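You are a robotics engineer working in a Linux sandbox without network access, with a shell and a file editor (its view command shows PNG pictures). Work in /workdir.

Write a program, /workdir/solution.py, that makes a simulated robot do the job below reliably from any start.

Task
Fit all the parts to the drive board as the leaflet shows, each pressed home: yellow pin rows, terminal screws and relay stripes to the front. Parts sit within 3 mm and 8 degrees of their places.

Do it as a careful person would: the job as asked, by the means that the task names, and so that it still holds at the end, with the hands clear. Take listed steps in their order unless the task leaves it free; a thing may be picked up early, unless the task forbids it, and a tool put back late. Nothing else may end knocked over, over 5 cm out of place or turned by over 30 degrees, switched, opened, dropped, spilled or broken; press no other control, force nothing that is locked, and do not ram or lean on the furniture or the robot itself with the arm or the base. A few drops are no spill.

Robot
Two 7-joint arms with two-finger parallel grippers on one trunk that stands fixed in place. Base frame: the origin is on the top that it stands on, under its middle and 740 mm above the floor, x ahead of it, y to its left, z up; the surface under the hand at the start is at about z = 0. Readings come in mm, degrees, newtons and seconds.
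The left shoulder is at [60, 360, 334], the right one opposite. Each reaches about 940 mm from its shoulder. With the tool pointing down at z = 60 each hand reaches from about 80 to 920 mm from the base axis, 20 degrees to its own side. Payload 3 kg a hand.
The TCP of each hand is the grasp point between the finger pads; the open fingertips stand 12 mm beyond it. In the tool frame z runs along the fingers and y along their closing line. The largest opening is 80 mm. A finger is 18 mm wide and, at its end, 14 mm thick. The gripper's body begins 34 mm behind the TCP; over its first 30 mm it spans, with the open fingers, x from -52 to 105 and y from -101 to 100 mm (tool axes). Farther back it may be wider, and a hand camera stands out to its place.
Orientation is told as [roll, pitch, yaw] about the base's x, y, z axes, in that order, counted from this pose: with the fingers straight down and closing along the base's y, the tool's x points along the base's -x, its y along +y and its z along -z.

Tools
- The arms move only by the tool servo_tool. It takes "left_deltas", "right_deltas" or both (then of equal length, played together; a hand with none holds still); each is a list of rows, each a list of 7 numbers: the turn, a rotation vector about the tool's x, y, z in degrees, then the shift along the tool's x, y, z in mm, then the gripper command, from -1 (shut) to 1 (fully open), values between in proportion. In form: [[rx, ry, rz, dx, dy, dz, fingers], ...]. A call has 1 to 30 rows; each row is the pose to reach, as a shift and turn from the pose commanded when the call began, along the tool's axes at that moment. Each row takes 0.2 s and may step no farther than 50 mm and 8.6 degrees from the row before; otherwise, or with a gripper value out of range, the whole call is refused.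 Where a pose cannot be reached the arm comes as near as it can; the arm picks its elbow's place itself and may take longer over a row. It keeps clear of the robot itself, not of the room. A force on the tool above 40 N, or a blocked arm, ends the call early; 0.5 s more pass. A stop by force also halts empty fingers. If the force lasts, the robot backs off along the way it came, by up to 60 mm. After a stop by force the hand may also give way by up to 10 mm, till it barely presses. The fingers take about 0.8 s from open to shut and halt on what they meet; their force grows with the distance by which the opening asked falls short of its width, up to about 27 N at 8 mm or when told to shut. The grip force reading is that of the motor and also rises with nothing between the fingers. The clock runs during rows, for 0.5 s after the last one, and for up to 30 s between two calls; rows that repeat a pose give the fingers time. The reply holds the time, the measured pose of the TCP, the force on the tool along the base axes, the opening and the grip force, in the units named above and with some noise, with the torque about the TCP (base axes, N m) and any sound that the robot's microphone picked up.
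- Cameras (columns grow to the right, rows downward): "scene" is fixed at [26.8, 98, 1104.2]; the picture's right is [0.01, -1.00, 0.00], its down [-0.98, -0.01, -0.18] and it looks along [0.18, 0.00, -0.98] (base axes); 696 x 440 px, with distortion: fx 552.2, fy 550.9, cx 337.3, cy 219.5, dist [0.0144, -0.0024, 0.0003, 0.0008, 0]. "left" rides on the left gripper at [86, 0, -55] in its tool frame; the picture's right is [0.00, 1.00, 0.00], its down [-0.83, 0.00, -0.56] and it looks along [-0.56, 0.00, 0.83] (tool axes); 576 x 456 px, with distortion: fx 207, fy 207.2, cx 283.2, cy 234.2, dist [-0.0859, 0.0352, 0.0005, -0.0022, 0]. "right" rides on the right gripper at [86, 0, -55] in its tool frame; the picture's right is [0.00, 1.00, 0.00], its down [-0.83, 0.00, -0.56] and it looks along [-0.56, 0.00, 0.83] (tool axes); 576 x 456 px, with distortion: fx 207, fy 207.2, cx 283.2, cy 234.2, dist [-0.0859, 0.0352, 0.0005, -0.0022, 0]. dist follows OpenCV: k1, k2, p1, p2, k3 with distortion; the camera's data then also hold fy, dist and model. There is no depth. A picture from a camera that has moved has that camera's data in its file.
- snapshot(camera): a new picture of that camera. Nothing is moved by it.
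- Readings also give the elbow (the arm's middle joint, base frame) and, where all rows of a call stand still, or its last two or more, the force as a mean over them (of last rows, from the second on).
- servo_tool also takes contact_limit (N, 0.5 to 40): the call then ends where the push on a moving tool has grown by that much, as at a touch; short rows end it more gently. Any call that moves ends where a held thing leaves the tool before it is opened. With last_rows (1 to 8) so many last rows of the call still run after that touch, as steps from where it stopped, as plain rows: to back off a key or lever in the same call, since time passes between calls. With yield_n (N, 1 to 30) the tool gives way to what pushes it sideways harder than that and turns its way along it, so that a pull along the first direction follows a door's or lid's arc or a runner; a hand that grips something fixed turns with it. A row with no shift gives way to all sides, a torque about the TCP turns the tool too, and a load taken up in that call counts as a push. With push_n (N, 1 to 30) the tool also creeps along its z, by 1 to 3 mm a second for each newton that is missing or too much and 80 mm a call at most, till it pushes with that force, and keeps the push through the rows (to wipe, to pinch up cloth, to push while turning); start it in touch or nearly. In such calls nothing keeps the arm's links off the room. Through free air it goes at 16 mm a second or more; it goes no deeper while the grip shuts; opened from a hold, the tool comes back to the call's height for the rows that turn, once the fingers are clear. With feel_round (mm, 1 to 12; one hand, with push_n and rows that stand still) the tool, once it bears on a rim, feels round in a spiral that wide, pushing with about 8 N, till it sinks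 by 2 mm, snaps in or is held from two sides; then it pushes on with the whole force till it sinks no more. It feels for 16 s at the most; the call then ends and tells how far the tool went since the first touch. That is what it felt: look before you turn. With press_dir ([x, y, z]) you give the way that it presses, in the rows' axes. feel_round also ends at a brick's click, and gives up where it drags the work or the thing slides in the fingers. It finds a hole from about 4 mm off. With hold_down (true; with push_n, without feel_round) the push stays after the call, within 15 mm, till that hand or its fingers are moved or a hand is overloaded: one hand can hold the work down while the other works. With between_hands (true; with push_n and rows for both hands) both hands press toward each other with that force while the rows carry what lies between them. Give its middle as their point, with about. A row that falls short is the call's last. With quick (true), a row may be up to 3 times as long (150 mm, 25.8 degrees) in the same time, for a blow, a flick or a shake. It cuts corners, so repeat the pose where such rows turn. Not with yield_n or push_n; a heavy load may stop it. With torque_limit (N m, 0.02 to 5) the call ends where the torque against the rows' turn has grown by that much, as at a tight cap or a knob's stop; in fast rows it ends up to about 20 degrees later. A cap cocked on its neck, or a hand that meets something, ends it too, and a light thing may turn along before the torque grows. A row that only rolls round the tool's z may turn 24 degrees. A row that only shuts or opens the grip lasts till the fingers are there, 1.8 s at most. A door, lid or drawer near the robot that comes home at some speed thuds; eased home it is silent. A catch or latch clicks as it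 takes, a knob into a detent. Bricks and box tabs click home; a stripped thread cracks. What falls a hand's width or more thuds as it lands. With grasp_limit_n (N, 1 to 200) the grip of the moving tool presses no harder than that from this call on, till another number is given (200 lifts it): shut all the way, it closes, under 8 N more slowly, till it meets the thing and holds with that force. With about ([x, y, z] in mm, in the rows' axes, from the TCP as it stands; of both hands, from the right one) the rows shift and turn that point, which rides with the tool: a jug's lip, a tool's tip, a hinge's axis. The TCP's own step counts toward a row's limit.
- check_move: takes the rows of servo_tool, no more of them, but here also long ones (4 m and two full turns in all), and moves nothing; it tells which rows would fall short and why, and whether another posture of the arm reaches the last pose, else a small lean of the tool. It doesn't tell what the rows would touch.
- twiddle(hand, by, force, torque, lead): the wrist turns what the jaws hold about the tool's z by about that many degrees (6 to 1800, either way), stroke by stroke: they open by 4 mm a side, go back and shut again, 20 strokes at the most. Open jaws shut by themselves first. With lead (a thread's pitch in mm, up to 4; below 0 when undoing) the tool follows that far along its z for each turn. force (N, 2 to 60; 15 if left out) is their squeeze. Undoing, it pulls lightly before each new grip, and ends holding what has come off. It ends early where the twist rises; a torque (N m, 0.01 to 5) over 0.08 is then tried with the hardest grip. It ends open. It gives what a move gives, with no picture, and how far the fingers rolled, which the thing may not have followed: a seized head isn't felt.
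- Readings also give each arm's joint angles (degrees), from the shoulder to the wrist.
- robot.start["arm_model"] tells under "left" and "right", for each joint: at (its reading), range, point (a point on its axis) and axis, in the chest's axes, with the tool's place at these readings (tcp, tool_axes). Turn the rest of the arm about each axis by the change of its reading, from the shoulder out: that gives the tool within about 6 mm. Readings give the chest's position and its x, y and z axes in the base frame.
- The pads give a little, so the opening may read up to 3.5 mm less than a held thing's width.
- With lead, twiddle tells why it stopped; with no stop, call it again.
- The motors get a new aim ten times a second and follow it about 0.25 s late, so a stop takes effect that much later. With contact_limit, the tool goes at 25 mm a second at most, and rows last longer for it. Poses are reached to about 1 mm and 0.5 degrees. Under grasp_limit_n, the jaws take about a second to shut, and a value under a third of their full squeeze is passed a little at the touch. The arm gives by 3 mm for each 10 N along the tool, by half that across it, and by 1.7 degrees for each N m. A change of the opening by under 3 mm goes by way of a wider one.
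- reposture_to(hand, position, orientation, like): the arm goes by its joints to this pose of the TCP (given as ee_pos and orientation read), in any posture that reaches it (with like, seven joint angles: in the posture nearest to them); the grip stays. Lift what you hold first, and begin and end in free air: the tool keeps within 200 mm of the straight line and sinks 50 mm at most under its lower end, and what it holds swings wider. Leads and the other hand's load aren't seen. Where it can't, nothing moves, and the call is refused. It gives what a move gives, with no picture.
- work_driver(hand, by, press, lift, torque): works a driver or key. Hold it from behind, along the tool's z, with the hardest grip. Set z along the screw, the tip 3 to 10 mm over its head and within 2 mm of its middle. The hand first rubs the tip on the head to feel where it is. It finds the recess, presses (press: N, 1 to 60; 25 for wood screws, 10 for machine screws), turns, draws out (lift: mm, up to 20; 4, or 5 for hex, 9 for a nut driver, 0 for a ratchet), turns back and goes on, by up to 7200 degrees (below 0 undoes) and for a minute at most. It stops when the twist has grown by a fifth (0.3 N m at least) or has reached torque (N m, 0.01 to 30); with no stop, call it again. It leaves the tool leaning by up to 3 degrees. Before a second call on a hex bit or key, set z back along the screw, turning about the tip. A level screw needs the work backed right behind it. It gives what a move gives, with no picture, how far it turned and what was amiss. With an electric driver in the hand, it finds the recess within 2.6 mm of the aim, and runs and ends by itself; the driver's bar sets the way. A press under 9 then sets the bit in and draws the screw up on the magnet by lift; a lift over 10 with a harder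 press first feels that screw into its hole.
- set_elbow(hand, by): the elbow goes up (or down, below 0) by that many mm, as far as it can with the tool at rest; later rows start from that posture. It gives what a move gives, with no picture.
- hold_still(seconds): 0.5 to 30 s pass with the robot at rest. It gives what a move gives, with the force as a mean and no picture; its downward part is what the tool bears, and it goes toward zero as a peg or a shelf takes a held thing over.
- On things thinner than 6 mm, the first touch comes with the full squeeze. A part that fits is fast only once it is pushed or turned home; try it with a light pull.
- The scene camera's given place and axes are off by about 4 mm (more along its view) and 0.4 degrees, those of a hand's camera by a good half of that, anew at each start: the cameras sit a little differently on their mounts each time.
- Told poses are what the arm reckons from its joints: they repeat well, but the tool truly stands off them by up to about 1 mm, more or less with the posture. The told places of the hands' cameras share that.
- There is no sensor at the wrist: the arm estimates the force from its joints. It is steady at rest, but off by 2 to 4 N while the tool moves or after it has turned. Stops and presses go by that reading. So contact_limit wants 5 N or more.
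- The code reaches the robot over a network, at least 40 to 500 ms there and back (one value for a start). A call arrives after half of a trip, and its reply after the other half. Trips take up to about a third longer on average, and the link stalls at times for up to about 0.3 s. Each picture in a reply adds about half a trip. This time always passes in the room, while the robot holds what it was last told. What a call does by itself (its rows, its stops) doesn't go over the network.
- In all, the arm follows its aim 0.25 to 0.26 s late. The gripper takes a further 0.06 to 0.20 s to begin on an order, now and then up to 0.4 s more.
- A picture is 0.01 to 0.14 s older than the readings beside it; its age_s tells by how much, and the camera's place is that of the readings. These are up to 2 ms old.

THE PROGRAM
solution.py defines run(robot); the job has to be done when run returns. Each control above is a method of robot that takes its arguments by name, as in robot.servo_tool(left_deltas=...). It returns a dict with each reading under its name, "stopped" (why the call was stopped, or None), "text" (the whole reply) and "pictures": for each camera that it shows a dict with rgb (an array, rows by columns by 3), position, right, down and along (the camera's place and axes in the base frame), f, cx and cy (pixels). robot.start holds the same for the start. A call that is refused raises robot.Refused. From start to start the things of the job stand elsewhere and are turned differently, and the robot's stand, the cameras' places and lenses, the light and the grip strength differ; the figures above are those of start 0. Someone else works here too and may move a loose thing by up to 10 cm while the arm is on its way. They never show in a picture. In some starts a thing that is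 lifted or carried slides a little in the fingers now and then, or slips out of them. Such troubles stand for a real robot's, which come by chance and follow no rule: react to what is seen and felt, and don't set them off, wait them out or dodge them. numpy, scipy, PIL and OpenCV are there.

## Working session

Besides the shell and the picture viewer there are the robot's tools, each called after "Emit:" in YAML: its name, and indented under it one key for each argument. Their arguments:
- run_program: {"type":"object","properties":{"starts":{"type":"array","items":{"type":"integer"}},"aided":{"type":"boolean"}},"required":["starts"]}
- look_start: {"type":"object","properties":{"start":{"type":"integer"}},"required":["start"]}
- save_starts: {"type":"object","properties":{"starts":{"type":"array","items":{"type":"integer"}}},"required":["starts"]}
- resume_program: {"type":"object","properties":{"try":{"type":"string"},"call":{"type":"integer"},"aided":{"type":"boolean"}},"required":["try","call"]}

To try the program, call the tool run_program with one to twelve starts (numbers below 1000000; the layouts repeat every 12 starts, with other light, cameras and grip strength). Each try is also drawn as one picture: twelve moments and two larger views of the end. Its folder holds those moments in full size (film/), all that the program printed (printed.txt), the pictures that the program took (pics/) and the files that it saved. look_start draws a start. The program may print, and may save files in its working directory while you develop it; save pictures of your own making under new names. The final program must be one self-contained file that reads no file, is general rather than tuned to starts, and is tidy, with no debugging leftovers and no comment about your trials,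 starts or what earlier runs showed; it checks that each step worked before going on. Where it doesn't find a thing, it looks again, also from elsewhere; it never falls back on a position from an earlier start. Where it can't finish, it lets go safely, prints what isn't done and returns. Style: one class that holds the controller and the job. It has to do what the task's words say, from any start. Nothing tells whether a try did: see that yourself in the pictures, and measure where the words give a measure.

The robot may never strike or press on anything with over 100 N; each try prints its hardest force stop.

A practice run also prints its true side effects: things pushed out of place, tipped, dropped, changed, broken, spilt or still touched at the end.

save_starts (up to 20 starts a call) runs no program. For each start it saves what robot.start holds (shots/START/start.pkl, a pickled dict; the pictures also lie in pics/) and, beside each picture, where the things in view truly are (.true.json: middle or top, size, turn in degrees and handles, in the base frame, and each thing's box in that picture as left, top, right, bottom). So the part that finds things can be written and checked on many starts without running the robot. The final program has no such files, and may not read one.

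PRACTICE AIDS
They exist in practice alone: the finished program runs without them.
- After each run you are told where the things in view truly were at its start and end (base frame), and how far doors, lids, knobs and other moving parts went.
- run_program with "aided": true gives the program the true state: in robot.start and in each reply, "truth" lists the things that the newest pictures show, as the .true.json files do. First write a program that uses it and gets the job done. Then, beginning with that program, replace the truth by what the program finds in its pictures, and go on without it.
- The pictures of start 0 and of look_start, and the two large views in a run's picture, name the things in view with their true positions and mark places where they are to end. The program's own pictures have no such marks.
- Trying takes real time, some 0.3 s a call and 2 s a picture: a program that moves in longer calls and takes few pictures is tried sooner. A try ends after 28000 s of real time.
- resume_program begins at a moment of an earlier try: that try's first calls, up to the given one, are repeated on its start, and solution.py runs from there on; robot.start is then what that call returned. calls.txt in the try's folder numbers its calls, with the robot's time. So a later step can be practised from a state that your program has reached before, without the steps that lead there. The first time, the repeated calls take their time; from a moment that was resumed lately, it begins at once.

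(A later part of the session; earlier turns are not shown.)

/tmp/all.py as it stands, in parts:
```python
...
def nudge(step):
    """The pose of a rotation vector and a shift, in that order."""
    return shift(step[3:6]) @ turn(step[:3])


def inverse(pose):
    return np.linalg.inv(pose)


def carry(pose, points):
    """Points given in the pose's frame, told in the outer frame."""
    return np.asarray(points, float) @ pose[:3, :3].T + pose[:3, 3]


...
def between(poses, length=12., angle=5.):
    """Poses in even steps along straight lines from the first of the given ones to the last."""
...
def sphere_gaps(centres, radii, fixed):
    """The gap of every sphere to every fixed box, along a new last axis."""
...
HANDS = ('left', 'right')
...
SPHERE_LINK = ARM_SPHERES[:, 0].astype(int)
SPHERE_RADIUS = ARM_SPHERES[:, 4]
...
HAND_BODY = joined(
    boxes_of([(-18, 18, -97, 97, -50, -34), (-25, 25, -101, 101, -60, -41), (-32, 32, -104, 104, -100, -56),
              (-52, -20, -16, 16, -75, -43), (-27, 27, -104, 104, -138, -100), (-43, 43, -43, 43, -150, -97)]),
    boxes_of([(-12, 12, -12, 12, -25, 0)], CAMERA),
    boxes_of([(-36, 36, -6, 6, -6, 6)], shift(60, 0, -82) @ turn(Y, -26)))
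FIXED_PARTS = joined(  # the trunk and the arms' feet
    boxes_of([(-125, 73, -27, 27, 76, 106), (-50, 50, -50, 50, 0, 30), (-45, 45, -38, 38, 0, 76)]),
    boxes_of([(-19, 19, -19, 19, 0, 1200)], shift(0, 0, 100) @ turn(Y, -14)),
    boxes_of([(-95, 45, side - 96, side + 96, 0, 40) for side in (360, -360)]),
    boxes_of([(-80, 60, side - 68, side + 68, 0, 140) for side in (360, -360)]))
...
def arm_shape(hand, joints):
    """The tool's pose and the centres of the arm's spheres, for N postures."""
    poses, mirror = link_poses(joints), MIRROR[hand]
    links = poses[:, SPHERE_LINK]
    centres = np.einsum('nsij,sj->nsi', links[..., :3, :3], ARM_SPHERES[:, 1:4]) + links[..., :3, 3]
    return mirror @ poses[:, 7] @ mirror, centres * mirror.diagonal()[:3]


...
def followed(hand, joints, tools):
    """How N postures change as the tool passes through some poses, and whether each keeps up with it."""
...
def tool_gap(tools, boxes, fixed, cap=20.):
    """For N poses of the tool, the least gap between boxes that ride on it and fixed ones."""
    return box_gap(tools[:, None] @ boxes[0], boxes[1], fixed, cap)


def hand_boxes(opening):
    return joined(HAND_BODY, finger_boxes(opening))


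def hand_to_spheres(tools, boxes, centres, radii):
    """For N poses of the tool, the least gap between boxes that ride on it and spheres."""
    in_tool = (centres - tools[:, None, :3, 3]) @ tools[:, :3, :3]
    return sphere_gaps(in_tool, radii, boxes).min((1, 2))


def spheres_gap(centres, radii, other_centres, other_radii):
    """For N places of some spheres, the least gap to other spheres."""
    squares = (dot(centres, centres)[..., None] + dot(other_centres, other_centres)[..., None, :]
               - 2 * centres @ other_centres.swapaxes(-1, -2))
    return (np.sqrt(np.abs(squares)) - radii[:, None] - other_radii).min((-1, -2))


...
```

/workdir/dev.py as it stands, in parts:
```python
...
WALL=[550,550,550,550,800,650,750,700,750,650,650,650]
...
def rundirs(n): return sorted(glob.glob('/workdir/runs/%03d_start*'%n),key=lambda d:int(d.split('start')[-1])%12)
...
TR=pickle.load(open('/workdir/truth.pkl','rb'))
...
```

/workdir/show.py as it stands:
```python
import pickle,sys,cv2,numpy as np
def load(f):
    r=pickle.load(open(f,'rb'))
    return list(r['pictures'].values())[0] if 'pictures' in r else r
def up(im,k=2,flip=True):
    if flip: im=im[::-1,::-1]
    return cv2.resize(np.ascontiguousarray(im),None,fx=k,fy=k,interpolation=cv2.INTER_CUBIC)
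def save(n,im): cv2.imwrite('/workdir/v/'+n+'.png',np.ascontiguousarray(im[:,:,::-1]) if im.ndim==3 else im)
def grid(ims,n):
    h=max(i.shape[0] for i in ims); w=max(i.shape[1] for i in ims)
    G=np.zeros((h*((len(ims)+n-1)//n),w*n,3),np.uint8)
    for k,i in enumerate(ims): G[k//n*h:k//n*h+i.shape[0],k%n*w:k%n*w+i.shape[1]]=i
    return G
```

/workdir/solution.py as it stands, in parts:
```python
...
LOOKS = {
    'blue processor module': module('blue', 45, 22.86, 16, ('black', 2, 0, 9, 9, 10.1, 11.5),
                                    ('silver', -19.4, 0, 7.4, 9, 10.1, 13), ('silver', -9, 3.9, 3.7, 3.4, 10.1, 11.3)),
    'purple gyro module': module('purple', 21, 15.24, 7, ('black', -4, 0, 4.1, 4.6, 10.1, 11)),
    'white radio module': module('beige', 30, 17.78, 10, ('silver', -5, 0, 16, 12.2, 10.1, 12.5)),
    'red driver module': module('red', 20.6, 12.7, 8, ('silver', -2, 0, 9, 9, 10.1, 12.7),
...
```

```bash
cd /workdir && cat > a.py <<'E'
from dev import *
for d in rundirs(14):
    C=pickle.load(open(d+'/checks.pk','rb'))
    print(d,len(C))
    for c in C[:3]+C[-2:]: print(c['hand'],c['c'],c['q'],{k:v for k,v in c['r'].items()})
E
python3 a.py | cut -c1-1500; grep -c REFUSED runs/014*/log.txt
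```

```text
/workdir/runs/014_start6 64
left (60, 360) [  54.7    8.3  -34.1  162.2 -139.3  -22.    80.9] {'stopped': None, 'text': "left hand would fall short: row 1, 2, 3, 4, 5, 6, 7, 8, 9, 10, 11, 12 (row 1: the arm would meet the robot's body; short by 82.0 mm and 15.0 degrees; another posture of the arm reaches the last pose)", 'left hand would fall short': "row 1, 2, 3, 4, 5, 6, 7, 8, 9, 10, 11, 12 (row 1: the arm would meet the robot's body; short by 82.0 mm and 15.0 degrees; another posture of the arm reaches the last pose)"}
left (60, 360) [  54.7    8.3  -34.1  162.2 -139.3  -22.    80.9] {'stopped': None, 'text': "left hand would fall short: row 1, 2, 3, 4, 5, 6, 7, 8, 9, 10, 11, 12 (row 1: the arm would meet the robot's body; short by 60.0 mm and 15.0 degrees; another posture of the arm reaches the last pose)", 'left hand would fall short': "row 1, 2, 3, 4, 5, 6, 7, 8, 9, 10, 11, 12 (row 1: the arm would meet the robot's body; short by 60.0 mm and 15.0 degrees; another posture of the arm reaches the last pose)"}
left (60, 360) [  3.3  -9.3  43.1 164.3  -8.8  55.   95.8] {'stopped': None, 'text': "left hand would fall short: row 1, 5, 7, 9, 11, 12 (row 1: the arm would meet the robot's body; short by 32.0 mm and 4.0 degrees; another posture of the arm reaches the last pose)", 'left hand would fall short': "row 1, 5, 7, 9, 11, 12 (row 1: the arm would meet the robot's body; short by 32.0 mm and 4.0 degrees; another posture of the arm reaches the last pose)"}
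right (60, 360) [ 16.8  45.3  54.6 129.1 -31.9  19.5 -68.6] {'stopped': None, 'text': "right hand would fall short: row 1, 2, 3, 4, 5, 6, 7, 9, 10, 11, 12 (row 1: the arm would meet the robot's body; short by 91.0 mm and 6.0 degrees; another posture of the arm reaches the last pose)", 'right hand would fall short': "row 1, 2, 3, 4, 5, 6, 7, 9, 10, 11, 12 (row 1: the arm would meet the robot's body; short by 91.0 mm and 6.0 degrees; another posture of the arm reaches the last pose)"}
right (60, 360) [ 16.8  45.3  54.6 129.1 -31.9  19.5 -68.6] {'stopped': None, 'text': "right hand would fall short: row 1, 2, 3, 4, 5, 6, 7, 8, 9, 10, 11, 12 (row 1: the arm would meet the robot's body; short by 100.0 mm and 4.0 degrees; another posture of the arm reaches the last pose)", 'right hand would fall short': "row 1, 2, 3, 4, 5, 6, 7, 8, 9, 10, 11, 12 (row 1: the arm would meet the robot's body; short by 100.0 mm and 4.0 degrees; another posture of the arm reaches the last pose)"}
/workdir/runs/014_start8 64
left (60, 360) [ 38.5  -5.8   8.3 164.9 -19.1  53.1  86.8] {'stopped': None, 'text': "left hand would fall short: row 1, 3, 5, 6, 9, 11, 12 (row 1: the arm would meet the robot's body; short by 38.0 mm and 4.0 degrees; another posture of the arm reaches the last pose)", 'left hand would fall short': "row 1, 3, 5, 6, 9, 11, 12 (row 1: the arm would meet the robot's body; short by 38.0 mm and 4.0 degrees; another posture of the arm reaches the last pose)"}
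left (60, 360) [ 38.5  -5.8   8.3 164.9 -19.1  53.1  86.8] {'stopped': None, 'text': 'left hand would fall short: row 1, 2, 5, 6, 7, 9, 10 (row 1: joint 2, 4 at its end (1 is at the shoulder); short by 57.0 mm and 4.0 degrees; another posture of the arm reaches the last pose)', 'left hand would fall short': 'row 1, 2, 5, 6, 7, 9, 10 (row 1: joint 2, 4 at its end (1 is at the shoulder); short by 57.0 mm and 4.0 degrees; another posture of the arm reaches the last pose)'}
left (60, 360) [ 38.7  -4.9  29.8 166.6 -13.6  44.7 -11.5] {'stopped': None, 'text': "left hand would fall short: row 7, 9, 10, 11, 12 (row 7: the arm would meet the robot's body; short by 41.0 mm and 6.0 degrees; another posture of the arm reaches the last pose)", 'left hand would fall short': "row 7, 9, 10, 11, 12 (row 7: the arm would meet the robot's body; short by 41.0 mm and 6.0 degrees; another posture of the arm reaches the last pose)"}
right (60, 360) [  13.4   49.6   56.4  119.2  -13.    31.9 -110.4] {'stopped': None, 'text': "right hand would fall short: row 1, 3, 5, 6, 9, 10, 11, 12 (row 1: the arm would meet the robot's body; short by 48.0 mm and 4.0 degrees; another posture of the arm reaches the last pose)", 'right hand would fall short': "row 1, 3, 5, 6, 9, 10, 11, 12 (row 1: the arm would meet the robot's body; short by 48.0 mm and 4.0 degrees; another posture of the arm reaches the last pose)"}
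right (60, 360) [  13.4   49.6   56.4  119.2  -13.    31.9 -110.4] {'stopped': None, 'text': "right hand would fall short: row 3, 5, 7, 8, 9, 10, 11 (row 3: the arm would meet the robot's body; short by 31.0 mm and 2.0 degrees; another posture of the arm reaches the last pose)", 'right hand would fall short': "row 3, 5, 7, 8, 9, 10, 11 (row 3: the arm would meet the robot's body; short by 31.0 mm and 2.0 degrees; another posture of the arm reaches the last pose)"}
runs/014_start6/log.txt:0
runs/014_start8/log.txt:0
```

```bash
cd /workdir && cat > a.py <<'E'
from dev import *
import re
def parts(hand,q,other):
    oh=HANDS[hand=='left']
    ot,oc=(a[0] for a in arm_shape(oh,other)); t,c=arm_shape(hand,q)
    out={}
    HB=hand_boxes(0)
    F=FIXED_PARTS
    sub=lambda B,i:(B[0][i],B[1][i])
    own=[4,6] if hand=='left' else [5,7]; oth=[5,7] if hand=='left' else [4,6]
    out['h-ownfoot']=tool_gap(t,HB,sub(F,own),200)[0]
    out['h-othfoot']=tool_gap(t,HB,sub(F,oth),200)[0]
    out['h-trunk']=tool_gap(t,HB,sub(F,[0,1,2,3]),200)[0]
    for l in (0,1): out['h-l%d'%l]=hand_to_spheres(t,HB,c[:,SPHERE_LINK==l],SPHERE_RADIUS[SPHERE_LINK==l])[0]
    for l in (0,1):
        m=(np.arange(len(SPHERE_LINK))>=25)
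        out['w-l%d'%l]=spheres_gap(c[:,m],SPHERE_RADIUS[m],c[:,SPHERE_LINK==l],SPHERE_RADIUS[SPHERE_LINK==l])[0]
    out['h-l4']=hand_to_spheres(t,HB,c[:,22:26],SPHERE_RADIUS[22:26])[0]
    out['h-oth']=hand_to_spheres(t,HB,oc,SPHERE_RADIUS)[0]
    out['a-oth']=spheres_gap(c,SPHERE_RADIUS,oc,SPHERE_RADIUS)[0]
    return out
D=[]
for d in rundirs(14):
    C=pickle.load(open(d+'/checks.pk','rb'))
    for c in C:
        m=re.search(r'\(row (\d+): (.*?); short by ([\d.]+) mm and ([\d.]+)',c['r']['text'])
        if not m: print(c['hand'],c['c'],'ALL OK'); continue
        k=int(m[1])-1
        if k%2: continue
        row=np.array(c['rows'][k]); f=1-float(m[3])/np.linalg.norm(row[3:6])
        T=c['aim']@nudge(row[:6]*f)
        q=followed(c['hand'],c['q'][None],between([c['aim'],T]))[0][0,-1]
        p=parts(c['hand'],q,c['other'])
        s=sorted(p.items(),key=lambda x:x[1])[:3]
        print(c['hand'][0],c['c'],k,m[2][:22],'f%.2f'%f,T[:3,3].round(),q.round(),' '.join('%s %.0f'%x for x in s))
E
python3 a.py | cut -c1-200
```

```text
l (60, 360) 0 the arm would meet the f0.28 [177. 233.  87.] [  61.    9.  -36.  163. -147.  -23.   94.] h-l0 43 h-ownfoot 47 w-l0 65
l (60, 360) 0 the arm would meet the f0.31 [180. 228.  85.] [  58.   11.  -35.  163. -142.  -24.   89.] h-l0 43 h-ownfoot 58 w-l0 60
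l (60, 360) 0 the arm would meet the f0.77 [201. 295.  58.] [ -3.   6.  38. 170. -26.  50. 102.] w-l1 32 h-l0 39 h-ownfoot 82
l (60, 360) 0 the arm would meet the f0.64 [183. 274.  76.] [  4.  -3.  46. 173. -15.  51. 101.] w-l1 24 h-l0 33 h-ownfoot 61
l (60, 360) 0 the arm would meet the f0.15 [231. 444. 108.] [-59.   2.  49. 162. 158. -22. -70.] h-l0 26 h-l1 47 w-l1 48
l (60, 360) 0 the arm would meet the f0.48 [203. 431. 108.] [-58.   8.  48. 161. 158. -29. -65.] h-l0 9 h-l1 29 h-ownfoot 52
l (60, 360) 0 the arm would meet the f0.55 [161. 413.  78.] [-62.  -0.  31. 173.   4.  56. -10.] h-l0 30 w-l1 64 h-ownfoot 64
l (60, 360) 0 the arm would meet the f0.55 [161. 412.  67.] [-63.   4.  30. 172.   1.  54.  -6.] h-l0 30 h-ownfoot 67 w-l1 67
l (60, 360) 0 the arm would meet the f0.96 [190. 338.  37.] [-28.  27.  44. 162. -42.  66.  -9.] h-l0 38 w-l1 50 h-ownfoot 70
l (60, 360) 0 the arm would meet the f0.83 [190. 299.  55.] [-34.   6.  63. 173. -23.  47. -21.] w-l1 6 h-l0 50 h-ownfoot 54
l (60, 360) 0 the arm would meet the f0.85 [212. 344.  84.] [-62. -34.  81. 174.  53.  63.  42.] w-l1 29 h-l0 37 h-l1 46
l (60, 360) 2 the arm would meet the f0.67 [219. 316. 106.] [-43. -61.  84. 174.  64.  81.  54.] w-l1 28 h-l1 34 h-l0 39
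l (60, 360) 0 the arm would meet the f0.14 [238. 320.  98.] [  24.    7.  -28.  160. -157.  -24.   83.] h-l0 29 h-l1 74 h-ownfoot 79
l (60, 360) 0 the arm would meet the f0.23 [222. 311.  96.] [  32.    8.  -28.  160. -161.  -24.   98.] h-l0 28 h-ownfoot 66 h-l1 72
l (60, 360) 0 the arm would meet the f0.69 [225. 335.  77.] [-18.  -3.   9. 173.  31.  50.  66.] h-l0 35 h-ownfoot 94 w-l1 103
l (60, 360) 4 joint 4 at its end (1  f0.69 [233. 342.  57.] [-17.  -0.  12. 174.  29.  40.  80.] h-l0 44 w-l1 97 h-ownfoot 102
l (60, 360) 2 the arm would meet the f0.84 [162. 289.  41.] [-11.  26.  48. 164. -40.  64.  -5.] h-l0 31 h-ownfoot 36 w-l1 38
l (60, 360) 0 the arm would meet the f0.65 [131. 261.  86.] [-18.  22.  59. 163. -17.  71. -14.] h-l0 41 h-ownfoot 57 w-l1 68
l (60, 360) 0 joint 4 at its end (1  f0.71 [170. 271.  91.] [ -20.  -70.   93.  174.   70.   90. -109.] w-l1 28 h-l0 30 h-l1 33
l (60, 360) 0 the arm would meet the f0.65 [178. 256.  62.] [-35. -22.  89. 174.  46.  49. -94.] w-l1 28 h-l0 43 h-l1 58
l (60, 360) 0 the arm would meet the f0.77 [156. 424.  89.] [-94.  16.  42. 163.  -3.  71.  19.] h-l0 33 h-ownfoot 71 h-l1 79
l (60, 360) 0 the arm would meet the f0.82 [166. 413. 104.] [-91.   7.  48. 166.   4.  71.  33.] h-l0 37 h-ownfoot 66 h-l1 70
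l (60, 360) 0 joint 2, 4 at its end  f0.97 [160. 466.  95.] [-90. -82.  99. 174.  71.  94. -99.] w-l1 29 h-l0 33 h-l1 42
l (60, 360) 2 the arm would meet the f0.84 [185. 438.  83.] [-87. -46.  92. 174.  53.  65. -88.] w-l1 28 h-l0 38 h-l1 52
l (60, 360) 0 the arm would meet the f0.79 [157. 277.  50.] [-14.  18.  56. 169. -36.  57.  17.] w-l1 14 h-l0 35 h-ownfoot 65
l (60, 360) 0 the arm would meet the f0.61 [149. 272.  60.] [ -9.  21.  57. 166. -35.  65.  20.] w-l1 29 h-l0 34 h-ownfoot 65
l (60, 360) 0 the arm would meet the f0.70 [252. 377.  77.] [  9.  16.   4. 154. 158. -26. 119.] h-l0 42 h-ownfoot 99 h-l1 101
l (60, 360) 0 the arm would meet the f0.61 [243. 403.  61.] [ -3.  16.   9. 158. 151. -19. 116.] h-l0 31 h-ownfoot 86 w-l0 101
l (60, 360) 2 the arm would meet the f0.73 [138. 242.  80.] [  9.  -6.  63. 173.  -6.  53. -49.] w-l1 29 h-ownfoot 32 h-l0 36
l (60, 360) 0 the arm would meet the f0.64 [162. 243.  78.] [  3.  -6.  65. 173. -15.  50. -36.] w-l1 15 h-ownfoot 33 h-l0 39
l (60, 360) 0 the arm would meet the f0.29 [209. 349. 117.] [ -46.   -4.   15.  172. -146.  -24.  -26.] w-l1 20 h-l0 27 h-l1 41
l (60, 360) 0 the arm would meet the f0.27 [206. 356. 101.] [ -45.   -1.   19.  170. -153.  -20.  -13.] w-l1 24 h-l0 28 w-l0 52
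l (0, 0) 0 the arm would meet the f0.79 [ 37.  29. 103.] [   4.   43.   53.  146. -151.  -17. -190.] h-trunk -15 w-l1 112 h-l4 118
l (0, 0) 2 the arm would meet the f0.80 [67. -5. 58.] [  -2.   59.   52.  140. -158.   -8. -201.] h-trunk -16 h-l4 125 w-l1 135
left (0, 0) ALL OK
left (0, 0) ALL OK
l (0, 0) 0 the arm would meet the f0.78 [ 91. -13.  51.] [   0.   46.   55.  148. -147.    9.  -55.] h-trunk -21 w-l1 102 h-l4 130
l (0, 0) 0 the arm would meet the f0.89 [124.   5.  40.] [   6.   36.   50.  149. -150.   10.  -56.] h-trunk -30 w-l1 97 h-l4 130
left (0, 0) ALL OK
left (0, 0) ALL OK
l (60, -360) 0 the arm would meet the f0.52 [ 165. -205.  103.] [ 36.  33.  45. 125. -82.  38. -99.] h-othfoot 24 a-oth 26 h-oth 33
l (60, -360) 0 the arm would meet the f0.45 [ 153. -212.   74.] [ 39.  37.  43. 124. -92.  38. -93.] h-othfoot 24 h-oth 31 a-oth 38
l (60, -360) 0 the arm would meet the f0.21 [  62. -209.   84.] [  25.   51.   49.  130.  -59.    1. -143.] h-oth 33 h-othfoot 36 a-oth 88
l (60, -360) 0 the arm would meet the f0.28 [  69. -233.   98.] [  23.   54.   54.  126.  -58.    9. -149.] h-oth 12 h-othfoot 46 a-oth 62
l (60, -360) 2 the arm would meet the f0.54 [  98. -212.  110.] [ 21.  46.  58. 125. -11.  29.  56.] h-oth 13 h-othfoot 40 a-oth 67
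l (60, -360) 0 the arm would meet the f0.83 [ 109. -199.   82.] [ 14.  56.  60. 129. -12.  20.  44.] h-oth 42 h-othfoot 46 h-trunk 88
l (60, -360) 0 the arm would meet the f0.37 [ 108. -239.   93.] [  46.   37.   33.  117. -136.   10.  -17.] h-oth 16 h-othfoot 28 a-oth 82
l (60, -360) 0 the arm would meet the f0.57 [ 104. -243.  104.] [  49.   36.   30.  115. -135.    5.  -22.] h-oth 15 h-othfoot 37 a-oth 72
l (60, -360) 0 the arm would meet the f0.74 [ 105. -243.   87.] [ 34.  47.  46. 133.  -6. -16.  44.] h-oth 21 h-othfoot 38 h-trunk 88
l (60, -360) 4 the arm would meet the f0.76 [ 118. -252.   95.] [ 34.  48.  45. 132.  -7. -21.  40.] h-oth 22 h-othfoot 42 h-trunk 100
r (60, 360) 0 the arm would meet the f0.35 [206. 351.  84.] [ 39.  56.  41.  98. -41.  21. -94.] h-oth 45 a-oth 58 h-othfoot 100
r (60, 360) 0 the arm would meet the f0.51 [200. 347. 105.] [ 38.  53.  43. 100. -39.  24. -91.] h-oth 37 a-oth 42 h-othfoot 94
r (60, 360) 0 the arm would meet the f0.92 [158. 284.  82.] [ 31.  52.  51. 121.  19.  -5.  34.] h-oth 36 a-oth 37 h-othfoot 46
r (60, 360) 0 the arm would meet the f0.74 [173. 318. 106.] [ 37.  48.  45. 114.  18.   1.  39.] a-oth 9 h-oth 29 h-othfoot 44
r (60, 360) 0 the arm would meet the f0.46 [112. 248.  87.] [  41.   41.   33.  121.  -72.   -1. -132.] h-oth 21 h-othfoot 40 a-oth 61
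r (60, 360) 0 the arm would meet the f0.41 [ 88. 241. 100.] [  35.   42.   42.  124.  -64.    5. -135.] h-oth 10 h-othfoot 36 a-oth 44
r (60, 360) 0 the arm would meet the f0.56 [169. 294.  94.] [ 47.  41.  33. 112.  22.  19.  76.] a-oth 1 h-oth 9 h-othfoot 50
r (60, 360) 0 the arm would meet the f0.61 [175. 286.  77.] [ 51.  41.  27. 107.  13.  31.  78.] a-oth 3 h-oth 12 h-othfoot 48
r (60, 360) 0 the arm would meet the f0.83 [171. 269.  68.] [ 40.  45.  38. 112.   1.  26.  73.] a-oth 34 h-oth 36 h-othfoot 47
r (60, 360) 0 the arm would meet the f0.74 [127. 256. 107.] [ 33.  42.  47. 119.   9.  24.  73.] a-oth 29 h-oth 33 h-othfoot 60
r (60, 360) 0 the arm would meet the f0.85 [138. 256.  39.] [ 22.  67.  56. 107. -26.  37. -70.] h-oth 37 h-othfoot 69 a-oth 82
r (60, 360) 0 the arm would meet the f0.74 [145. 272.  78.] [ 20.  70.  61. 103. -16.  45. -66.] h-oth 37 h-othfoot 66 a-oth 80
r (60, 360) 0 the arm would meet the f0.35 [125. 234.  75.] [ 28.  48.  50. 121. -32.  23. -65.] h-oth 40 h-othfoot 50 a-oth 62
r (60, 360) 0 the arm would meet the f0.40 [118. 240.  56.] [ 29.  51.  48. 121. -33.  16. -63.] h-oth 37 h-othfoot 47 a-oth 78
l (60, 360) 0 the arm would meet the f0.75 [154. 278. 102.] [ 56. -16.  -8. 174. -11.  57.  84.] h-l0 46 w-l1 86 h-l1 98
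l (60, 360) 0 joint 2, 4 at its end  f0.64 [184. 293.  83.] [ 93. -23. -57. 174. -47.  57.  97.] w-l0 16 h-l0 52 w-l1 62
l (60, 360) 6 the arm would meet the f0.74 [118. 241.  51.] [ 38.   6.  29. 172. -13.  47.  -6.] h-l0 39 h-ownfoot 43 w-l1 46
l (60, 360) 0 the arm would meet the f0.77 [ 83. 242.  58.] [ 52.  -3.  32. 174.  -2.  43.  -8.] h-ownfoot 42 w-l1 48 h-l0 53
l (60, 360) 2 the arm would meet the f0.60 [149. 224.  91.] [ 69. -16.  -1. 174. -20.  46. -34.] w-l1 64 h-ownfoot 68 h-l0 80
l (60, 360) 4 the arm would meet the f0.51 [163. 232.  93.] [ 66. -16.  -5. 174. -21.  48. -39.] w-l1 68 h-ownfoot 69 h-l0 74
l (60, 360) 4 the arm would meet the f0.68 [225. 355.  48.] [ -18.   17.   -1.  161. -154.  -14.  -89.] h-l0 32 h-ownfoot 79 w-l0 79
l (60, 360) 0 the arm would meet the f0.90 [207. 360.  64.] [  -1.    9.  -10.  165. -164.  -13.  -60.] h-l0 37 w-l0 56 w-l1 67
l (60, 360) 0 the arm would meet the f0.79 [170. 261.  37.] [ -5.  18.  46. 167. -34.  52. -40.] w-l1 33 h-l0 40 h-ownfoot 54
l (60, 360) 2 joint 4 at its end (1  f0.46 [162. 242.  76.] [  1.  -7.  62. 174.  -3.  48. -61.] w-l1 30 h-l0 39 h-ownfoot 45
l (60, 360) 2 the arm would meet the f0.62 [160. 273.  60.] [-20.  19.  38. 164.  -0.  60.  68.] h-l0 42 h-ownfoot 81 w-l1 100
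l (60, 360) 0 the arm would meet the f0.70 [156. 244.  82.] [-18.  -2.  51. 171.  24.  56.  62.] h-l0 33 w-l1 64 h-ownfoot 69
l (60, 360) 0 the arm would meet the f0.85 [167. 271.  72.] [ 11.  -2.  34. 173.  -5.  51. -53.] h-l0 38 w-l1 48 h-ownfoot 48
l (60, 360) 0 the arm would meet the f0.81 [133. 258.  75.] [ 16.  -2.  37. 173.   4.  53. -61.] h-l0 35 h-ownfoot 40 w-l1 55
l (60, 360) 0 the arm would meet the f0.30 [250. 424.  99.] [ -22.    3.   37.  169.  130.  -19. -116.] h-l0 29 w-l1 63 h-ownfoot 80
l (60, 360) 0 the arm would meet the f0.20 [249. 424.  92.] [ -30.    3.   35.  165.  142.  -17. -137.] h-l0 32 w-l1 66 h-ownfoot 82
l (60, 360) 0 the arm would meet the f0.53 [156. 236.  65.] [ 56.  10.  37. 174. 116. -17.  77.] h-l0 46 h-ownfoot 50 w-l1 59
l (60, 360) 0 the arm would meet the f0.85 [ 89. 222.  39.] [ 52.  32.  49. 164. 119. -31.  93.] h-ownfoot 38 h-l0 39 h-trunk 70
l (60, 360) 0 the arm would meet the f0.48 [148. 223.  91.] [  86.   10.   -8.  160.  162.  -25. -163.] h-l0 15 h-ownfoot 53 w-l0 80
l (60, 360) 0 the arm would meet the f0.29 [175. 216.  80.] [  93.   16.  -10.  159.  149.  -24. -152.] h-l0 38 h-ownfoot 63 w-l0 92
l (60, 360) 2 the arm would meet the f0.87 [177. 385.  88.] [  30.   -1.  -52.  171.    7.   61. -161.] h-l0 37 w-l0 65 h-ownfoot 76
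l (60, 360) 0 the arm would meet the f0.97 [183. 351.  77.] [  35.   -0.  -48.  173.   16.   56. -158.] h-l0 37 w-l0 58 h-ownfoot 73
l (60, 360) 0 the arm would meet the f0.16 [257. 346. 103.] [  68.    5.  -34.  164.  146.  -21. -184.] h-l0 32 w-l0 41 h-ownfoot 86
l (60, 360) 0 the arm would meet the f0.30 [251. 336. 102.] [  69.    8.  -31.  163.  150.  -22. -185.] h-l0 32 w-l0 49 h-ownfoot 80
l (60, 360) 0 joint 4 at its end (1  f0.51 [139. 246.  82.] [  99.   -8.  -69.  174.   14.   53. -196.] w-l0 35 h-l0 55 h-ownfoot 79
l (60, 360) 0 the arm would meet the f0.43 [175. 260. 102.] [  81.  -25.  -66.  174.  -16.   55. -177.] w-l0 37 h-l0 87 w-l1 103
l (60, 360) 0 the arm would meet the f0.57 [166. 413.  86.] [ 11. -13. -56. 174.  -5.  54.  27.] w-l0 45 h-l0 55 h-ownfoot 76
l (60, 360) 0 the arm would meet the f0.60 [176. 393.  51.] [ 20.   8. -47. 174.  31.  49.   9.] h-l0 28 h-ownfoot 39 w-l0 55
l (60, 360) 0 the arm would meet the f0.07 [260. 372. 101.] [ -19.    7.  -13.  161. -143.  -25. -148.] h-l0 40 h-l1 74 h-ownfoot 93
l (60, 360) 0 the arm would meet the f0.08 [258. 376.  98.] [ -20.    9.  -13.  161. -142.  -26. -150.] h-l0 39 h-l1 76 h-ownfoot 91
l (60, 360) 6 joint 4 at its end (1  f0.66 [183. 401.  86.] [ -12.   -6.  -11.  174.    2.   55. -193.] h-l0 52 w-l0 98 w-l1 106
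l (60, 360) 0 joint 4 at its end (1  f0.68 [166. 417. 103.] [ -14.  -10.  -11.  174.   -6.   61. -186.] h-l0 43 h-ownfoot 92 w-l1 97
left (0, 0) ALL OK
left (0, 0) ALL OK
l (0, 0) 0 the arm would meet the f0.84 [84. 20. 29.] [  69.   20.    4.  148. -126.   -0.   14.] h-trunk -22 h-l4 129 h-ownfoot 131
l (0, 0) 2 the arm would meet the f0.88 [62. 37. 28.] [  72.   26.   -1.  142. -135.  -16.   22.] h-trunk -22 h-l4 119 h-ownfoot 121
l (0, 0) 4 the arm would meet the f0.94 [91. 85. 27.] [ 52.  32.  22. 174.  -5. -33.   2.] h-trunk -2 w-l0 42 w-l1 57
l (0, 0) 0 the arm would meet the f0.81 [99. 40. 58.] [ 98.  18. -25. 174. -29. -33.  39.] h-trunk -7 w-l0 39 w-l1 73
left (0, 0) ALL OK
left (0, 0) ALL OK
l (60, -360) 0 the arm would meet the f0.63 [ 126. -218.   86.] [  10.   72.   68.  115.  -40.   47. -144.] h-oth 23 h-othfoot 35 a-oth 106
l (60, -360) 0 the arm would meet the f0.84 [ 140. -204.   72.] [  12.   63.   63.  120.  -50.   39. -137.] h-oth 35 h-othfoot 37 a-oth 94
l (60, -360) 0 the arm would meet the f0.26 [ 124. -225.   91.] [ 41.  34.  41. 128.  24.  11.  37.] h-oth 21 a-oth 42 h-othfoot 50
l (60, -360) 0 the arm would meet the f0.55 [  97. -222.  103.] [ 45.  30.  39. 130.  25.  12.  44.] h-oth 10 h-othfoot 37 a-oth 42
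l (60, -360) 0 the arm would meet the f0.48 [ 136. -193.   83.] [  50.   28.   26.  131.  -56.   12. -163.] h-oth 36 h-othfoot 37 a-oth 59
l (60, -360) 0 the arm would meet the f0.89 [ 115. -206.  106.] [  52.   26.   30.  128.  -55.   22. -167.] h-oth 10 a-oth 19 h-othfoot 28
l (60, -360) 0 the arm would meet the f0.80 [ 123. -220.   59.] [ 121.   39.  -40.  130.  -36.  -10. -115.] h-othfoot 24 h-oth 34 a-oth 64
l (60, -360) 2 the arm would meet the f0.51 [ 147. -209.   83.] [ 118.   32.  -37.  131.  -36.    3. -119.] h-othfoot 23 h-oth 32 a-oth 41
l (60, -360) 0 the arm would meet the f0.58 [  77. -192.   64.] [ 45.  36.  43. 125. -72.  37. -87.] h-othfoot 18 a-oth 26 h-oth 41
l (60, -360) 0 the arm would meet the f0.67 [  96. -206.  109.] [ 40.  31.  46. 127. -70.  34. -93.] h-othfoot 17 a-oth 17 h-oth 28
r (60, 360) 0 the arm would meet the f0.41 [211. 373.  99.] [  48.   53.   34.   91.   -3.   29. -182.] a-oth 6 h-oth 8 h-othfoot 65
r (60, 360) 0 the arm would meet the f0.63 [212. 379. 105.] [  50.   52.   31.   89.   -3.   30. -177.] a-oth -2 h-oth 7 h-othfoot 65
r (60, 360) 0 the arm would meet the f0.44 [258. 337.  83.] [  40.   56.   41.   87.  -36.   45. -162.] h-oth 41 a-oth 44 h-othfoot 95
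r (60, 360) 0 the arm would meet the f0.30 [257. 328.  91.] [  41.   55.   41.   86.  -36.   51. -166.] a-oth 35 h-oth 42 h-othfoot 93
r (60, 360) 0 the arm would meet the f0.69 [216. 332.  48.] [  59.   65.   29.   62.  -22.   75. -107.] a-oth 2 h-oth 45 h-l4 104
r (60, 360) 0 the arm would meet the f0.59 [223. 316. 101.] [  57.   58.   30.   67.  -22.   78. -105.] a-oth -14 h-oth 58 h-l4 99
r (60, 360) 2 the arm would meet the f0.65 [174. 243.  96.] [ 62.  30.  17. 118. -30.  26.  -9.] a-oth 0 h-oth 47 h-othfoot 59
r (60, 360) 2 the arm would meet the f0.65 [158. 246.  77.] [ 72.  31.   5. 123. -36.   7.   2.] a-oth 26 h-oth 46 h-othfoot 58
r (60, 360) 0 the arm would meet the f0.62 [170. 243.  69.] [ 79.  32.  -3. 123. -37.   7. -56.] a-oth 23 h-oth 31 h-othfoot 66
r (60, 360) 0 the arm would meet the f0.64 [148. 249. 104.] [ 79.  28.  -1. 125. -35.   7. -53.] a-oth 17 h-oth 20 h-othfoot 45
r (60, 360) 0 the arm would meet the f0.19 [186. 210. 102.] [  33.   45.   44.  104.  -11.   62. -135.] h-oth 40 a-oth 47 h-othfoot 68
r (60, 360) 0 the arm would meet the f0.28 [194. 219. 104.] [  35.   45.   43.  102.  -14.   61. -136.] h-oth 38 a-oth 42 h-othfoot 70
r (60, 360) 0 the arm would meet the f0.65 [139. 242.  56.] [  27.   53.   49.  119.  -13.   20. -100.] h-oth 39 h-othfoot 63 a-oth 81
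r (60, 360) 2 the arm would meet the f0.76 [164. 284.  46.] [  33.   58.   47.  102.  -17.   37. -105.] h-oth 34 a-oth 48 h-othfoot 77
```

```bash
cd /workdir && cat > a.py <<'E'
from dev import *
import re
sub=lambda B,i:(B[0][i],B[1][i])
def parts(hand,q,other):
    oh=HANDS[hand=='left']
    ot,oc=(a[0] for a in arm_shape(oh,other)); t,c=arm_shape(hand,q)
    out={}
    HB=sub(HAND_BODY,[0,1,2,4,5])
    F=FIXED_PARTS
    out['foot']=tool_gap(t,HB,sub(F,[4,5,6,7]),200)[0]
    for k in range(5):
        H=sub(HB,[k]); A=np.r_[c[0,:12],oc[:12]]; R=np.r_[SPHERE_RADIUS[:12],SPHERE_RADIUS[:12]]
        g=sphere_gaps(carry(inverse(t[0]),A),R,H)[:,0]; out['h%d-s%d'%(k,g.argmin()%12)]=g.min()
    G=np.linalg.norm(c[0,25:,None]-A,axis=-1)-R-SPHERE_RADIUS[25:,None]; i,j=np.unravel_index(G.argmin(),G.shape)
    out['w%d-s%d'%(i+25,j%12)]=G.min()
    return out
D=[]
for d in rundirs(14):
    C=pickle.load(open(d+'/checks.pk','rb'))
    for c in C:
        m=re.search(r'\(row (\d+): (.*?); short by ([\d.]+) mm and ([\d.]+)',c['r']['text'])
        if not m or 'meet' not in m[2] or c['c']==(0,0): continue
        k=int(m[1])-1
        if k: continue
        row=np.array(c['rows'][k]); f=1-float(m[3])/np.linalg.norm(row[3:6])
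        T=c['aim']@nudge(row[:6]*f)
        q=followed(c['hand'],c['q'][None],between([c['aim'],T]))[0][0,-1]
        if q[3]>173: continue
        p=parts(c['hand'],q,c['other'])
        s=sorted(p.items(),key=lambda x:x[1])[0]; D.append(s)
for k in sorted({d[0] for d in D}): print(k,sorted(round(d[1]) for d in D if d[0]==k))
E
python3 a.py | cut -c1-200
```

```text
foot [17, 18, 24, 24, 24, 42, 47, 51, 58, 63, 67]
h0-s0 [51]
h0-s1 [38, 64, 65, 69]
h0-s2 [21, 21, 33, 42, 57]
h1-s1 [31, 37, 39]
h1-s2 [9, 23, 38, 38, 40]
h1-s3 [10, 15, 16]
h2-s2 [26, 28, 29, 32, 32, 35, 37, 39, 40, 40, 41, 42]
h2-s3 [36]
h3-s8 [50, 73]
h4-s3 [56]
h4-s8 [41]
w26-s8 [6, 14, 24, 29, 32, 33, 64, 68]
w27-s8 [-14, -2, 1, 2, 3, 6, 9, 29, 34, 35, 42]
w31-s8 [23, 59, 63, 66]
w32-s8 [17, 19, 20, 24]
```

```bash
cd /workdir && cat > a.py <<'E'
from dev import *
ab=lambda n:n.split()[0][0]+n.split()[1][:3]+(n.split()[2][0] if len(n.split())>2 else '')
for L in range(12):
    print(L,'wall',WALL[L],' | '.join('%s %d,%d z%d y%d t%d'%(ab(t['name']),*t['centre'][:2],t['foot_top_z'][0],t['yaw'],t['tilt']) for t in TR[L] if t['name'] in LOOKS))
print({t['name']:t['size'] for t in TR[0]})
E
python3 a.py; cat runs/010_start1/solution.py | tail -60 | cut -c1-220
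```

```text
0 wall 550 bprom 225,228 z11 y-19 t5 | pgyrm 417,501 z0 y83 t0 | wradm 194,424 z0 y-70 t0 | rdrim 445,360 z0 y20 t0 | gterp 214,157 z0 y84 t90 | rdrim 442,452 z0 y-9 t0 | gterp 256,-167 z0 y-68 t0 | rdrim 418,19 z0 y131 t0 | gterp 149,106 z0 y160 t0 | oterp 185,-167 z0 y58 t0 | brel 428,-66 z5 y-90 t0 | brel 426,-244 z0 y-82 t0 | rblaf 290,-275 z-1 y140 t87 | bblaf 475,-54 z-1 y-94 t87 | yblaf 417,45 z-1 y43 t87
1 wall 550 bprom 431,295 z0 y-100 t0 | pgyrm 352,391 z14 y164 t0 | wradm 416,84 z-1 y-13 t16 | rdrim 455,416 z0 y18 t0 | gterp 138,27 z0 y-34 t0 | rdrim 398,517 z0 y-117 t0 | gterp 397,-133 z0 y74 t0 | rdrim 454,485 z0 y167 t0 | brel 390,7 z6 y-13 t0 | brel 323,-108 z5 y86 t0 | rblaf 141,94 z-1 y47 t87 | bblaf 408,-96 z-1 y79 t87 | yblaf 434,183 z-1 y-115 t87 | gterp 281,-264 z0 y-93 t0 | oterp 264,-222 z0 y16 t0
2 wall 550 bprom 398,294 z0 y-22 t15 | pgyrm 246,453 z14 y159 t0 | wradm 193,300 z0 y138 t0 | rdrim 440,379 z-7 y133 t123 | gterp 478,-123 z0 y10 t0 | rdrim 421,474 z0 y-36 t0 | gterp 221,-270 z0 y-49 t0 | rdrim 336,522 z0 y9 t0 | gterp 83,-65 z0 y7 t0 | oterp 449,62 z0 y-92 t0 | brel 398,-25 z0 y1 t90 | brel 382,-132 z5 y89 t0 | rblaf 461,21 z-1 y-50 t87 | bblaf 412,191 z0 y10 t90 | yblaf 287,-14 z-1 y40 t87
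3 wall 550 bprom 336,431 z-1 y99 t38 | pgyrm 315,333 z0 y55 t180 | wradm 286,344 z0 y164 t0 | rdrim 392,302 z0 y-144 t0 | gterp 187,-162 z0 y76 t0 | rdrim 189,214 z0 y-177 t0 | gterp 143,-47 z0 y70 t0 | rdrim 423,203 z0 y33 t0 | gterp 449,-92 z0 y-146 t0 | oterp 506,-193 z0 y99 t0 | brel 392,12 z6 y-32 t0 | brel 376,-122 z5 y90 t0 | rblaf 319,-31 z-1 y-157 t87 | bblaf 452,-135 z-1 y-20 t87 | yblaf 140,57 z-1 y169 t87
4 wall 800 bprom 189,699 z14 y167 t0 | pgyrm 127,614 z0 y-168 t0 | wradm 385,678 z0 y-174 t0 | rdrim 378,545 z0 y135 t0 | gterp 271,-31 z0 y5 t0 | rdrim 150,448 z0 y-93 t0 | gterp 403,409 z0 y36 t0 | rdrim 125,544 z0 y39 t0 | gterp 479,195 z0 y144 t0 | oterp 415,259 z0 y45 t0 | brel 291,221 z0 y-169 t90 | brel 311,119 z5 y93 t0 | rblaf 160,161 z-1 y9 t87 | bblaf 36,98 z-1 y-45 t87 | yblaf 406,314 z-1 y-134 t87
5 wall 650 bprom 350,458 z14 y-14 t0 | pgyrm 132,468 z0 y77 t0 | wradm 198,277 z0 y-31 t0 | rdrim 419,597 z0 y-91 t0 | gterp 185,-171 z0 y23 t0 | rdrim 447,417 z0 y-25 t0 | gterp 252,99 z6 y-120 t0 | rdrim 452,519 z0 y-8 t0 | gterp 409,-111 z0 y140 t0 | oterp 440,21 z0 y14 t0 | brel 342,102 z6 y-101 t0 | brel 336,-47 z5 y86 t0 | rblaf 402,30 z-1 y133 t87 | bblaf 446,-48 z-1 y97 t87 | yblaf 154,83 z-1 y134 t87
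6 wall 750 bprom 443,633 z0 y-4 t0 | pgyrm 305,584 z14 y21 t0 | wradm 208,608 z0 y-63 t180 | rdrim 205,564 z0 y68 t0 | gterp 401,217 z6 y-173 t0 | rdrim 241,737 z-7 y-180 t71 | gterp 460,248 z0 y-111 t0 | rdrim 395,469 z6 y-99 t0 | gterp 87,225 z0 y123 t0 | oterp 417,182 z0 y74 t0 | brel 346,94 z5 y-91 t0 | brel 346,42 z5 y89 t0 | rblaf 383,115 z-1 y81 t87 | bblaf 456,148 z-1 y-160 t87 | yblaf 411,337 z0 y171 t90
7 wall 700 pgyrm 410,472 z0 y142 t0 | rdrim 366,526 z0 y97 t0 | gterp 449,-76 z0 y166 t0 | rdrim 297,498 z14 y-137 t0 | gterp 149,256 z0 y-135 t0 | gterp 228,-105 z0 y-116 t0 | oterp 379,324 z0 y-49 t0 | brel 353,90 z5 y-92 t0 | brel 351,39 z5 y88 t0 | rblaf 42,218 z-1 y44 t87 | bblaf 198,148 z5 y151 t87 | yblaf 128,-65 z-1 y31 t87 | wradm 185,658 z0 y-88 t0 | rdrim 229,593 z14 y-38 t0 | bprom 84,582 z0 y104 t0
8 wall 750 pgyrm 197,419 z0 y-83 t0 | wradm 229,575 z0 y-16 t0 | rdrim 382,741 z-14 y180 t170 | gterp 358,-43 z0 y130 t0 | rdrim 205,515 z0 y106 t0 | gterp 457,113 z0 y156 t0 | rdrim 297,564 z14 y-117 t0 | gterp 171,9 z0 y81 t0 | oterp 454,43 z0 y52 t0 | brel 358,201 z6 y96 t0 | brel 376,78 z5 y90 t0 | rblaf 178,179 z-1 y-4 t87 | bblaf 438,275 z-1 y120 t87 | yblaf 133,-41 z-1 y50 t87 | bprom 147,647 z0 y129 t0
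9 wall 650 bprom 456,445 z0 y-126 t0 | pgyrm 260,606 z0 y-158 t0 | wradm 554,458 z0 y116 t0 | rdrim 334,397 z0 y-79 t0 | gterp 468,-58 z0 y24 t0 | rdrim 394,635 z-4 y85 t90 | gterp 249,87 z0 y110 t0 | rdrim 248,398 z0 y-89 t0 | gterp 479,141 z0 y87 t0 | oterp 310,87 z0 y168 t0 | brel 376,30 z5 y-90 t0 | brel 413,-146 z0 y-91 t0 | rblaf 214,187 z-1 y-84 t87 | bblaf 108,19 z-1 y176 t87 | yblaf 178,205 z-1 y-150 t87
10 wall 650 bprom 454,364 z0 y-80 t0 | pgyrm 429,437 z0 y172 t0 | wradm 150,225 z0 y-70 t0 | rdrim 455,558 z0 y-147 t0 | gterp 337,-144 z0 y-109 t0 | rdrim 440,246 z0 y151 t0 | gterp 270,106 z6 y-105 t0 | rdrim 361,602 z-3 y15 t105 | gterp 429,-174 z0 y-6 t0 | oterp 177,-172 z0 y-140 t0 | brel 444,169 z0 y-41 t0 | brel 376,-22 z5 y90 t0 | rblaf 458,2 z-1 y173 t87 | bblaf 376,-144 z-1 y-25 t87 | yblaf 118,95 z-1 y-20 t87
11 wall 650 bprom 180,213 z0 y-29 t0 | rdrim 305,393 z0 y30 t0 | gterp 434,214 z0 y-173 t0 | rdrim 442,586 z0 y0 t0 | gterp 157,-34 z0 y-125 t0 | rdrim 328,611 z0 y-1 t0 | gterp 205,-67 z0 y-9 t0 | oterp 171,-96 z0 y84 t0 | brel 381,110 z6 y-56 t0 | brel 376,-22 z5 y90 t0 | rblaf 455,12 z-1 y78 t87 | bblaf 454,171 z-1 y55 t87 | yblaf 201,-148 z-1 y162 t87 | wradm 145,521 z0 y-163 t0 | pgyrm 139,478 z0 y131 t0
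{'blue processor module': [46.0, 25.0, 13.0], 'purple gyro module': [21.0, 18.0, 10.0], 'white radio module': [30.0, 20.0, 13.0], 'red driver module': [21.0, 15.0, 22.0], 'green terminal plug': [15.0, 12.0, 20.0], 'orange terminal plug': [10.0, 12.0, 20.0], 'black relay': [16.0, 23.0, 35.0], 'red blade fuse': [19.0, 5.0, 19.0], 'blue blade fuse': [19.0, 5.0, 19.0], 'yellow blade fuse': [19.0, 5.0, 19.0], 'leaflet': [420.0, 193.0, 265.0], 'slotted pad': [160.0, 164.0, 15.0], 'module pad': [160.0, 164.0, 14.0], 'black clamp knob': [28.0, 28.0, 16.0]}
    pickle.dump(r,open(name+'.pkl','wb')); return r
def truth_room(things,wall,dx=0):
    B=[FIXED_PARTS,boxes_of([(-500,1500,-1500,1500,-100,0),(-1000,1500,wall,wall+100,-100,2000),(760+dx,900,-1500,1500,-100,2000),(-110,95,-42,42,0,110),(-110,-50,-30,30,0,1500),(235+dx,405+dx,wall-550,wall-266,0,6),(245
    for t in things:
        s=np.array(t['size'])/2
        if t['tilt']>20: s[:2]=s.max()*1.3
        B.append(boxes_of([(-s[0],s[0],-s[1],s[1],0,t['foot_top_z'][1])],shift(*t['centre'][:2],0)@turn(Z,t['yaw'])))
    return joined(*B)
def best_posture(b,hand,T,room,need=-4):
    Q=postures(hand,T,margin=4)
    if not len(Q): return None
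    s=b.slack(hand,Q,room)
    if s.max()<need: return None
    c=np.linalg.norm(Q-b.joints(hand),axis=1)+.5*np.linalg.norm((Q-PARK)[:,[0,2,4]],axis=1)+(np.maximum(0,15-joint_room(Q))**2).sum(1)+1e4*(s<need)+10*np.maximum(0,35-own_gap(*arm_shape(hand,Q)))
    return Q[c.argmin()]
def run(robot):
    b=Base(robot)
    things=[dict(t) for t in robot.start['truth']]
    things+=[dict(name='pad',centre=[320,402,7],size=[160,164,14],yaw=-90,tilt=0,foot_top_z=[0,14])]
    room=truth_room(things,550)
    for h in HANDS: b.travel(h,PARK,room)
    B=shift(320,140,21.3)@turn(Z,-90)
    def near(x,y): return min(things,key=lambda t:np.hypot(t['centre'][0]-x,t['centre'][1]-y))
    def has(x,y): return abs(near(x,y)['centre'][0]-x)+abs(near(x,y)['centre'][1]-y)<3
    if has(455,416): jobs=[('left',near(455,416),-84,8,8.5,18.5,15.2,0)]
    elif has(449,62): jobs=[('right',near(478,-123),-4,54,8.2,22,12,0)]
    else: jobs=[('right',near(426,-244),42,8,10.5,28,16,90)]
    for n,(h,t,x,y,top,zg,w,a) in enumerate(jobs):
        P=shift(*t['centre'][:2],t['foot_top_z'][0])@turn(Z,t['yaw']); G=B@shift(x,y,top)
        best=None
        for aa in (a,a+180):
            g=shift(0,0,zg)@turn(Z,aa)@DOWN
            q=best_posture(b,h,shift(0,0,65)@P@g,room); q2=best_posture(b,h,shift(0,0,55)@G@g,room)
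            if q is not None and q2 is not None:
                c=abs(q[6]+45)+abs(q2[6]+45)
                if best is None or c<best[0]: best=c,g,q,q2
        _,g,q,q2=best
        assert b.travel(h,q,room); b.opening[h]=w+10
        T0=b.aim[h]
        for k in range(14):
            d=b.random.normal(size=3)*(8,2,.3)[k//5]; T0=shift(d)@T0; b.slide(h,T0,rest=k%2*3); E=b.tool(h)@inverse(T0); log('ERR',d,b.tool(h)[:3,3]-T0[:3,3],rotation_vector(E))
        b.slide(h,shift(0,0,35)@P@g,rest=4); b.slide(h,P@g,step=10); snap(b,h,f'j{n}_open')
        b.opening[h]=0; b.slide(h,P@g,rest=5); snap(b,h,f'j{n}_shut')
        b.slide(h,shift(0,0,80)@P@g); snap(b,h,f'j{n}_up')
        assert b.travel(h,q2,room); b.slide(h,shift(0,0,2)@G@g,step=10); r=snap(b,h,f'j{n}_over'); log([u for u in r['truth'] if u['name']==t['name']])
        for dy in (-2,2,-1,1,0):
            row=[]
            for dx in (-3,-2,3,2,-1,1,0):
                T=G@shift(dx,dy,0)@g; now=b.aim[h].copy(); now[2,3]=T[2,3]+3
                r=b.slide(h,now,now,now,shift(0,0,3)@T,shift(0,0,3)@T,shift(0,0,-3)@T,step=2,rest=3)
                e=(inverse(G)@b.tool(h)@inverse(g))[:3,3]
                row.append((dx,*e,r[h+'_force'][2]))
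            log('ROW',dy,' '.join('%d:(%.1f %.1f %.1f)%.0f'%e for e in sorted(row)),r[h+'_grip_width'])
        snap(b,h,f'j{n}_probe')
        for k in range(12):
            r=b.slide(h,shift(0,0,-1)@b.aim[h],rest=1); log('PUSH',(inverse(G)@b.tool(h)@inverse(g))[:3,3],r[h+'_force'],r[h+'_grip_width'],[l for l in r['text'].split('\n') if 'sound' in l or 'click' in l])
            if r[h+'_force'][2]>30: break
        r=snap(b,h,f'j{n}_in'); log('TRUTH',(G@g)[:3,3],[u for u in r['truth'] if u['name']==t['name'] and u['centre'][2]>25])
        b.aim[h]=b.aim[h]; b.slide(h,b.tool(h)); b.opening[h]=w+8; b.slide(h,b.aim[h],rest=3); b.slide(h,shift(0,0,50)@b.tool(h))
        r=snap(b,h,f'j{n}_out'); log('TRUTH',[u for u in r['truth'] if u['name']==t['name'] and u['centre'][2]>25])
```

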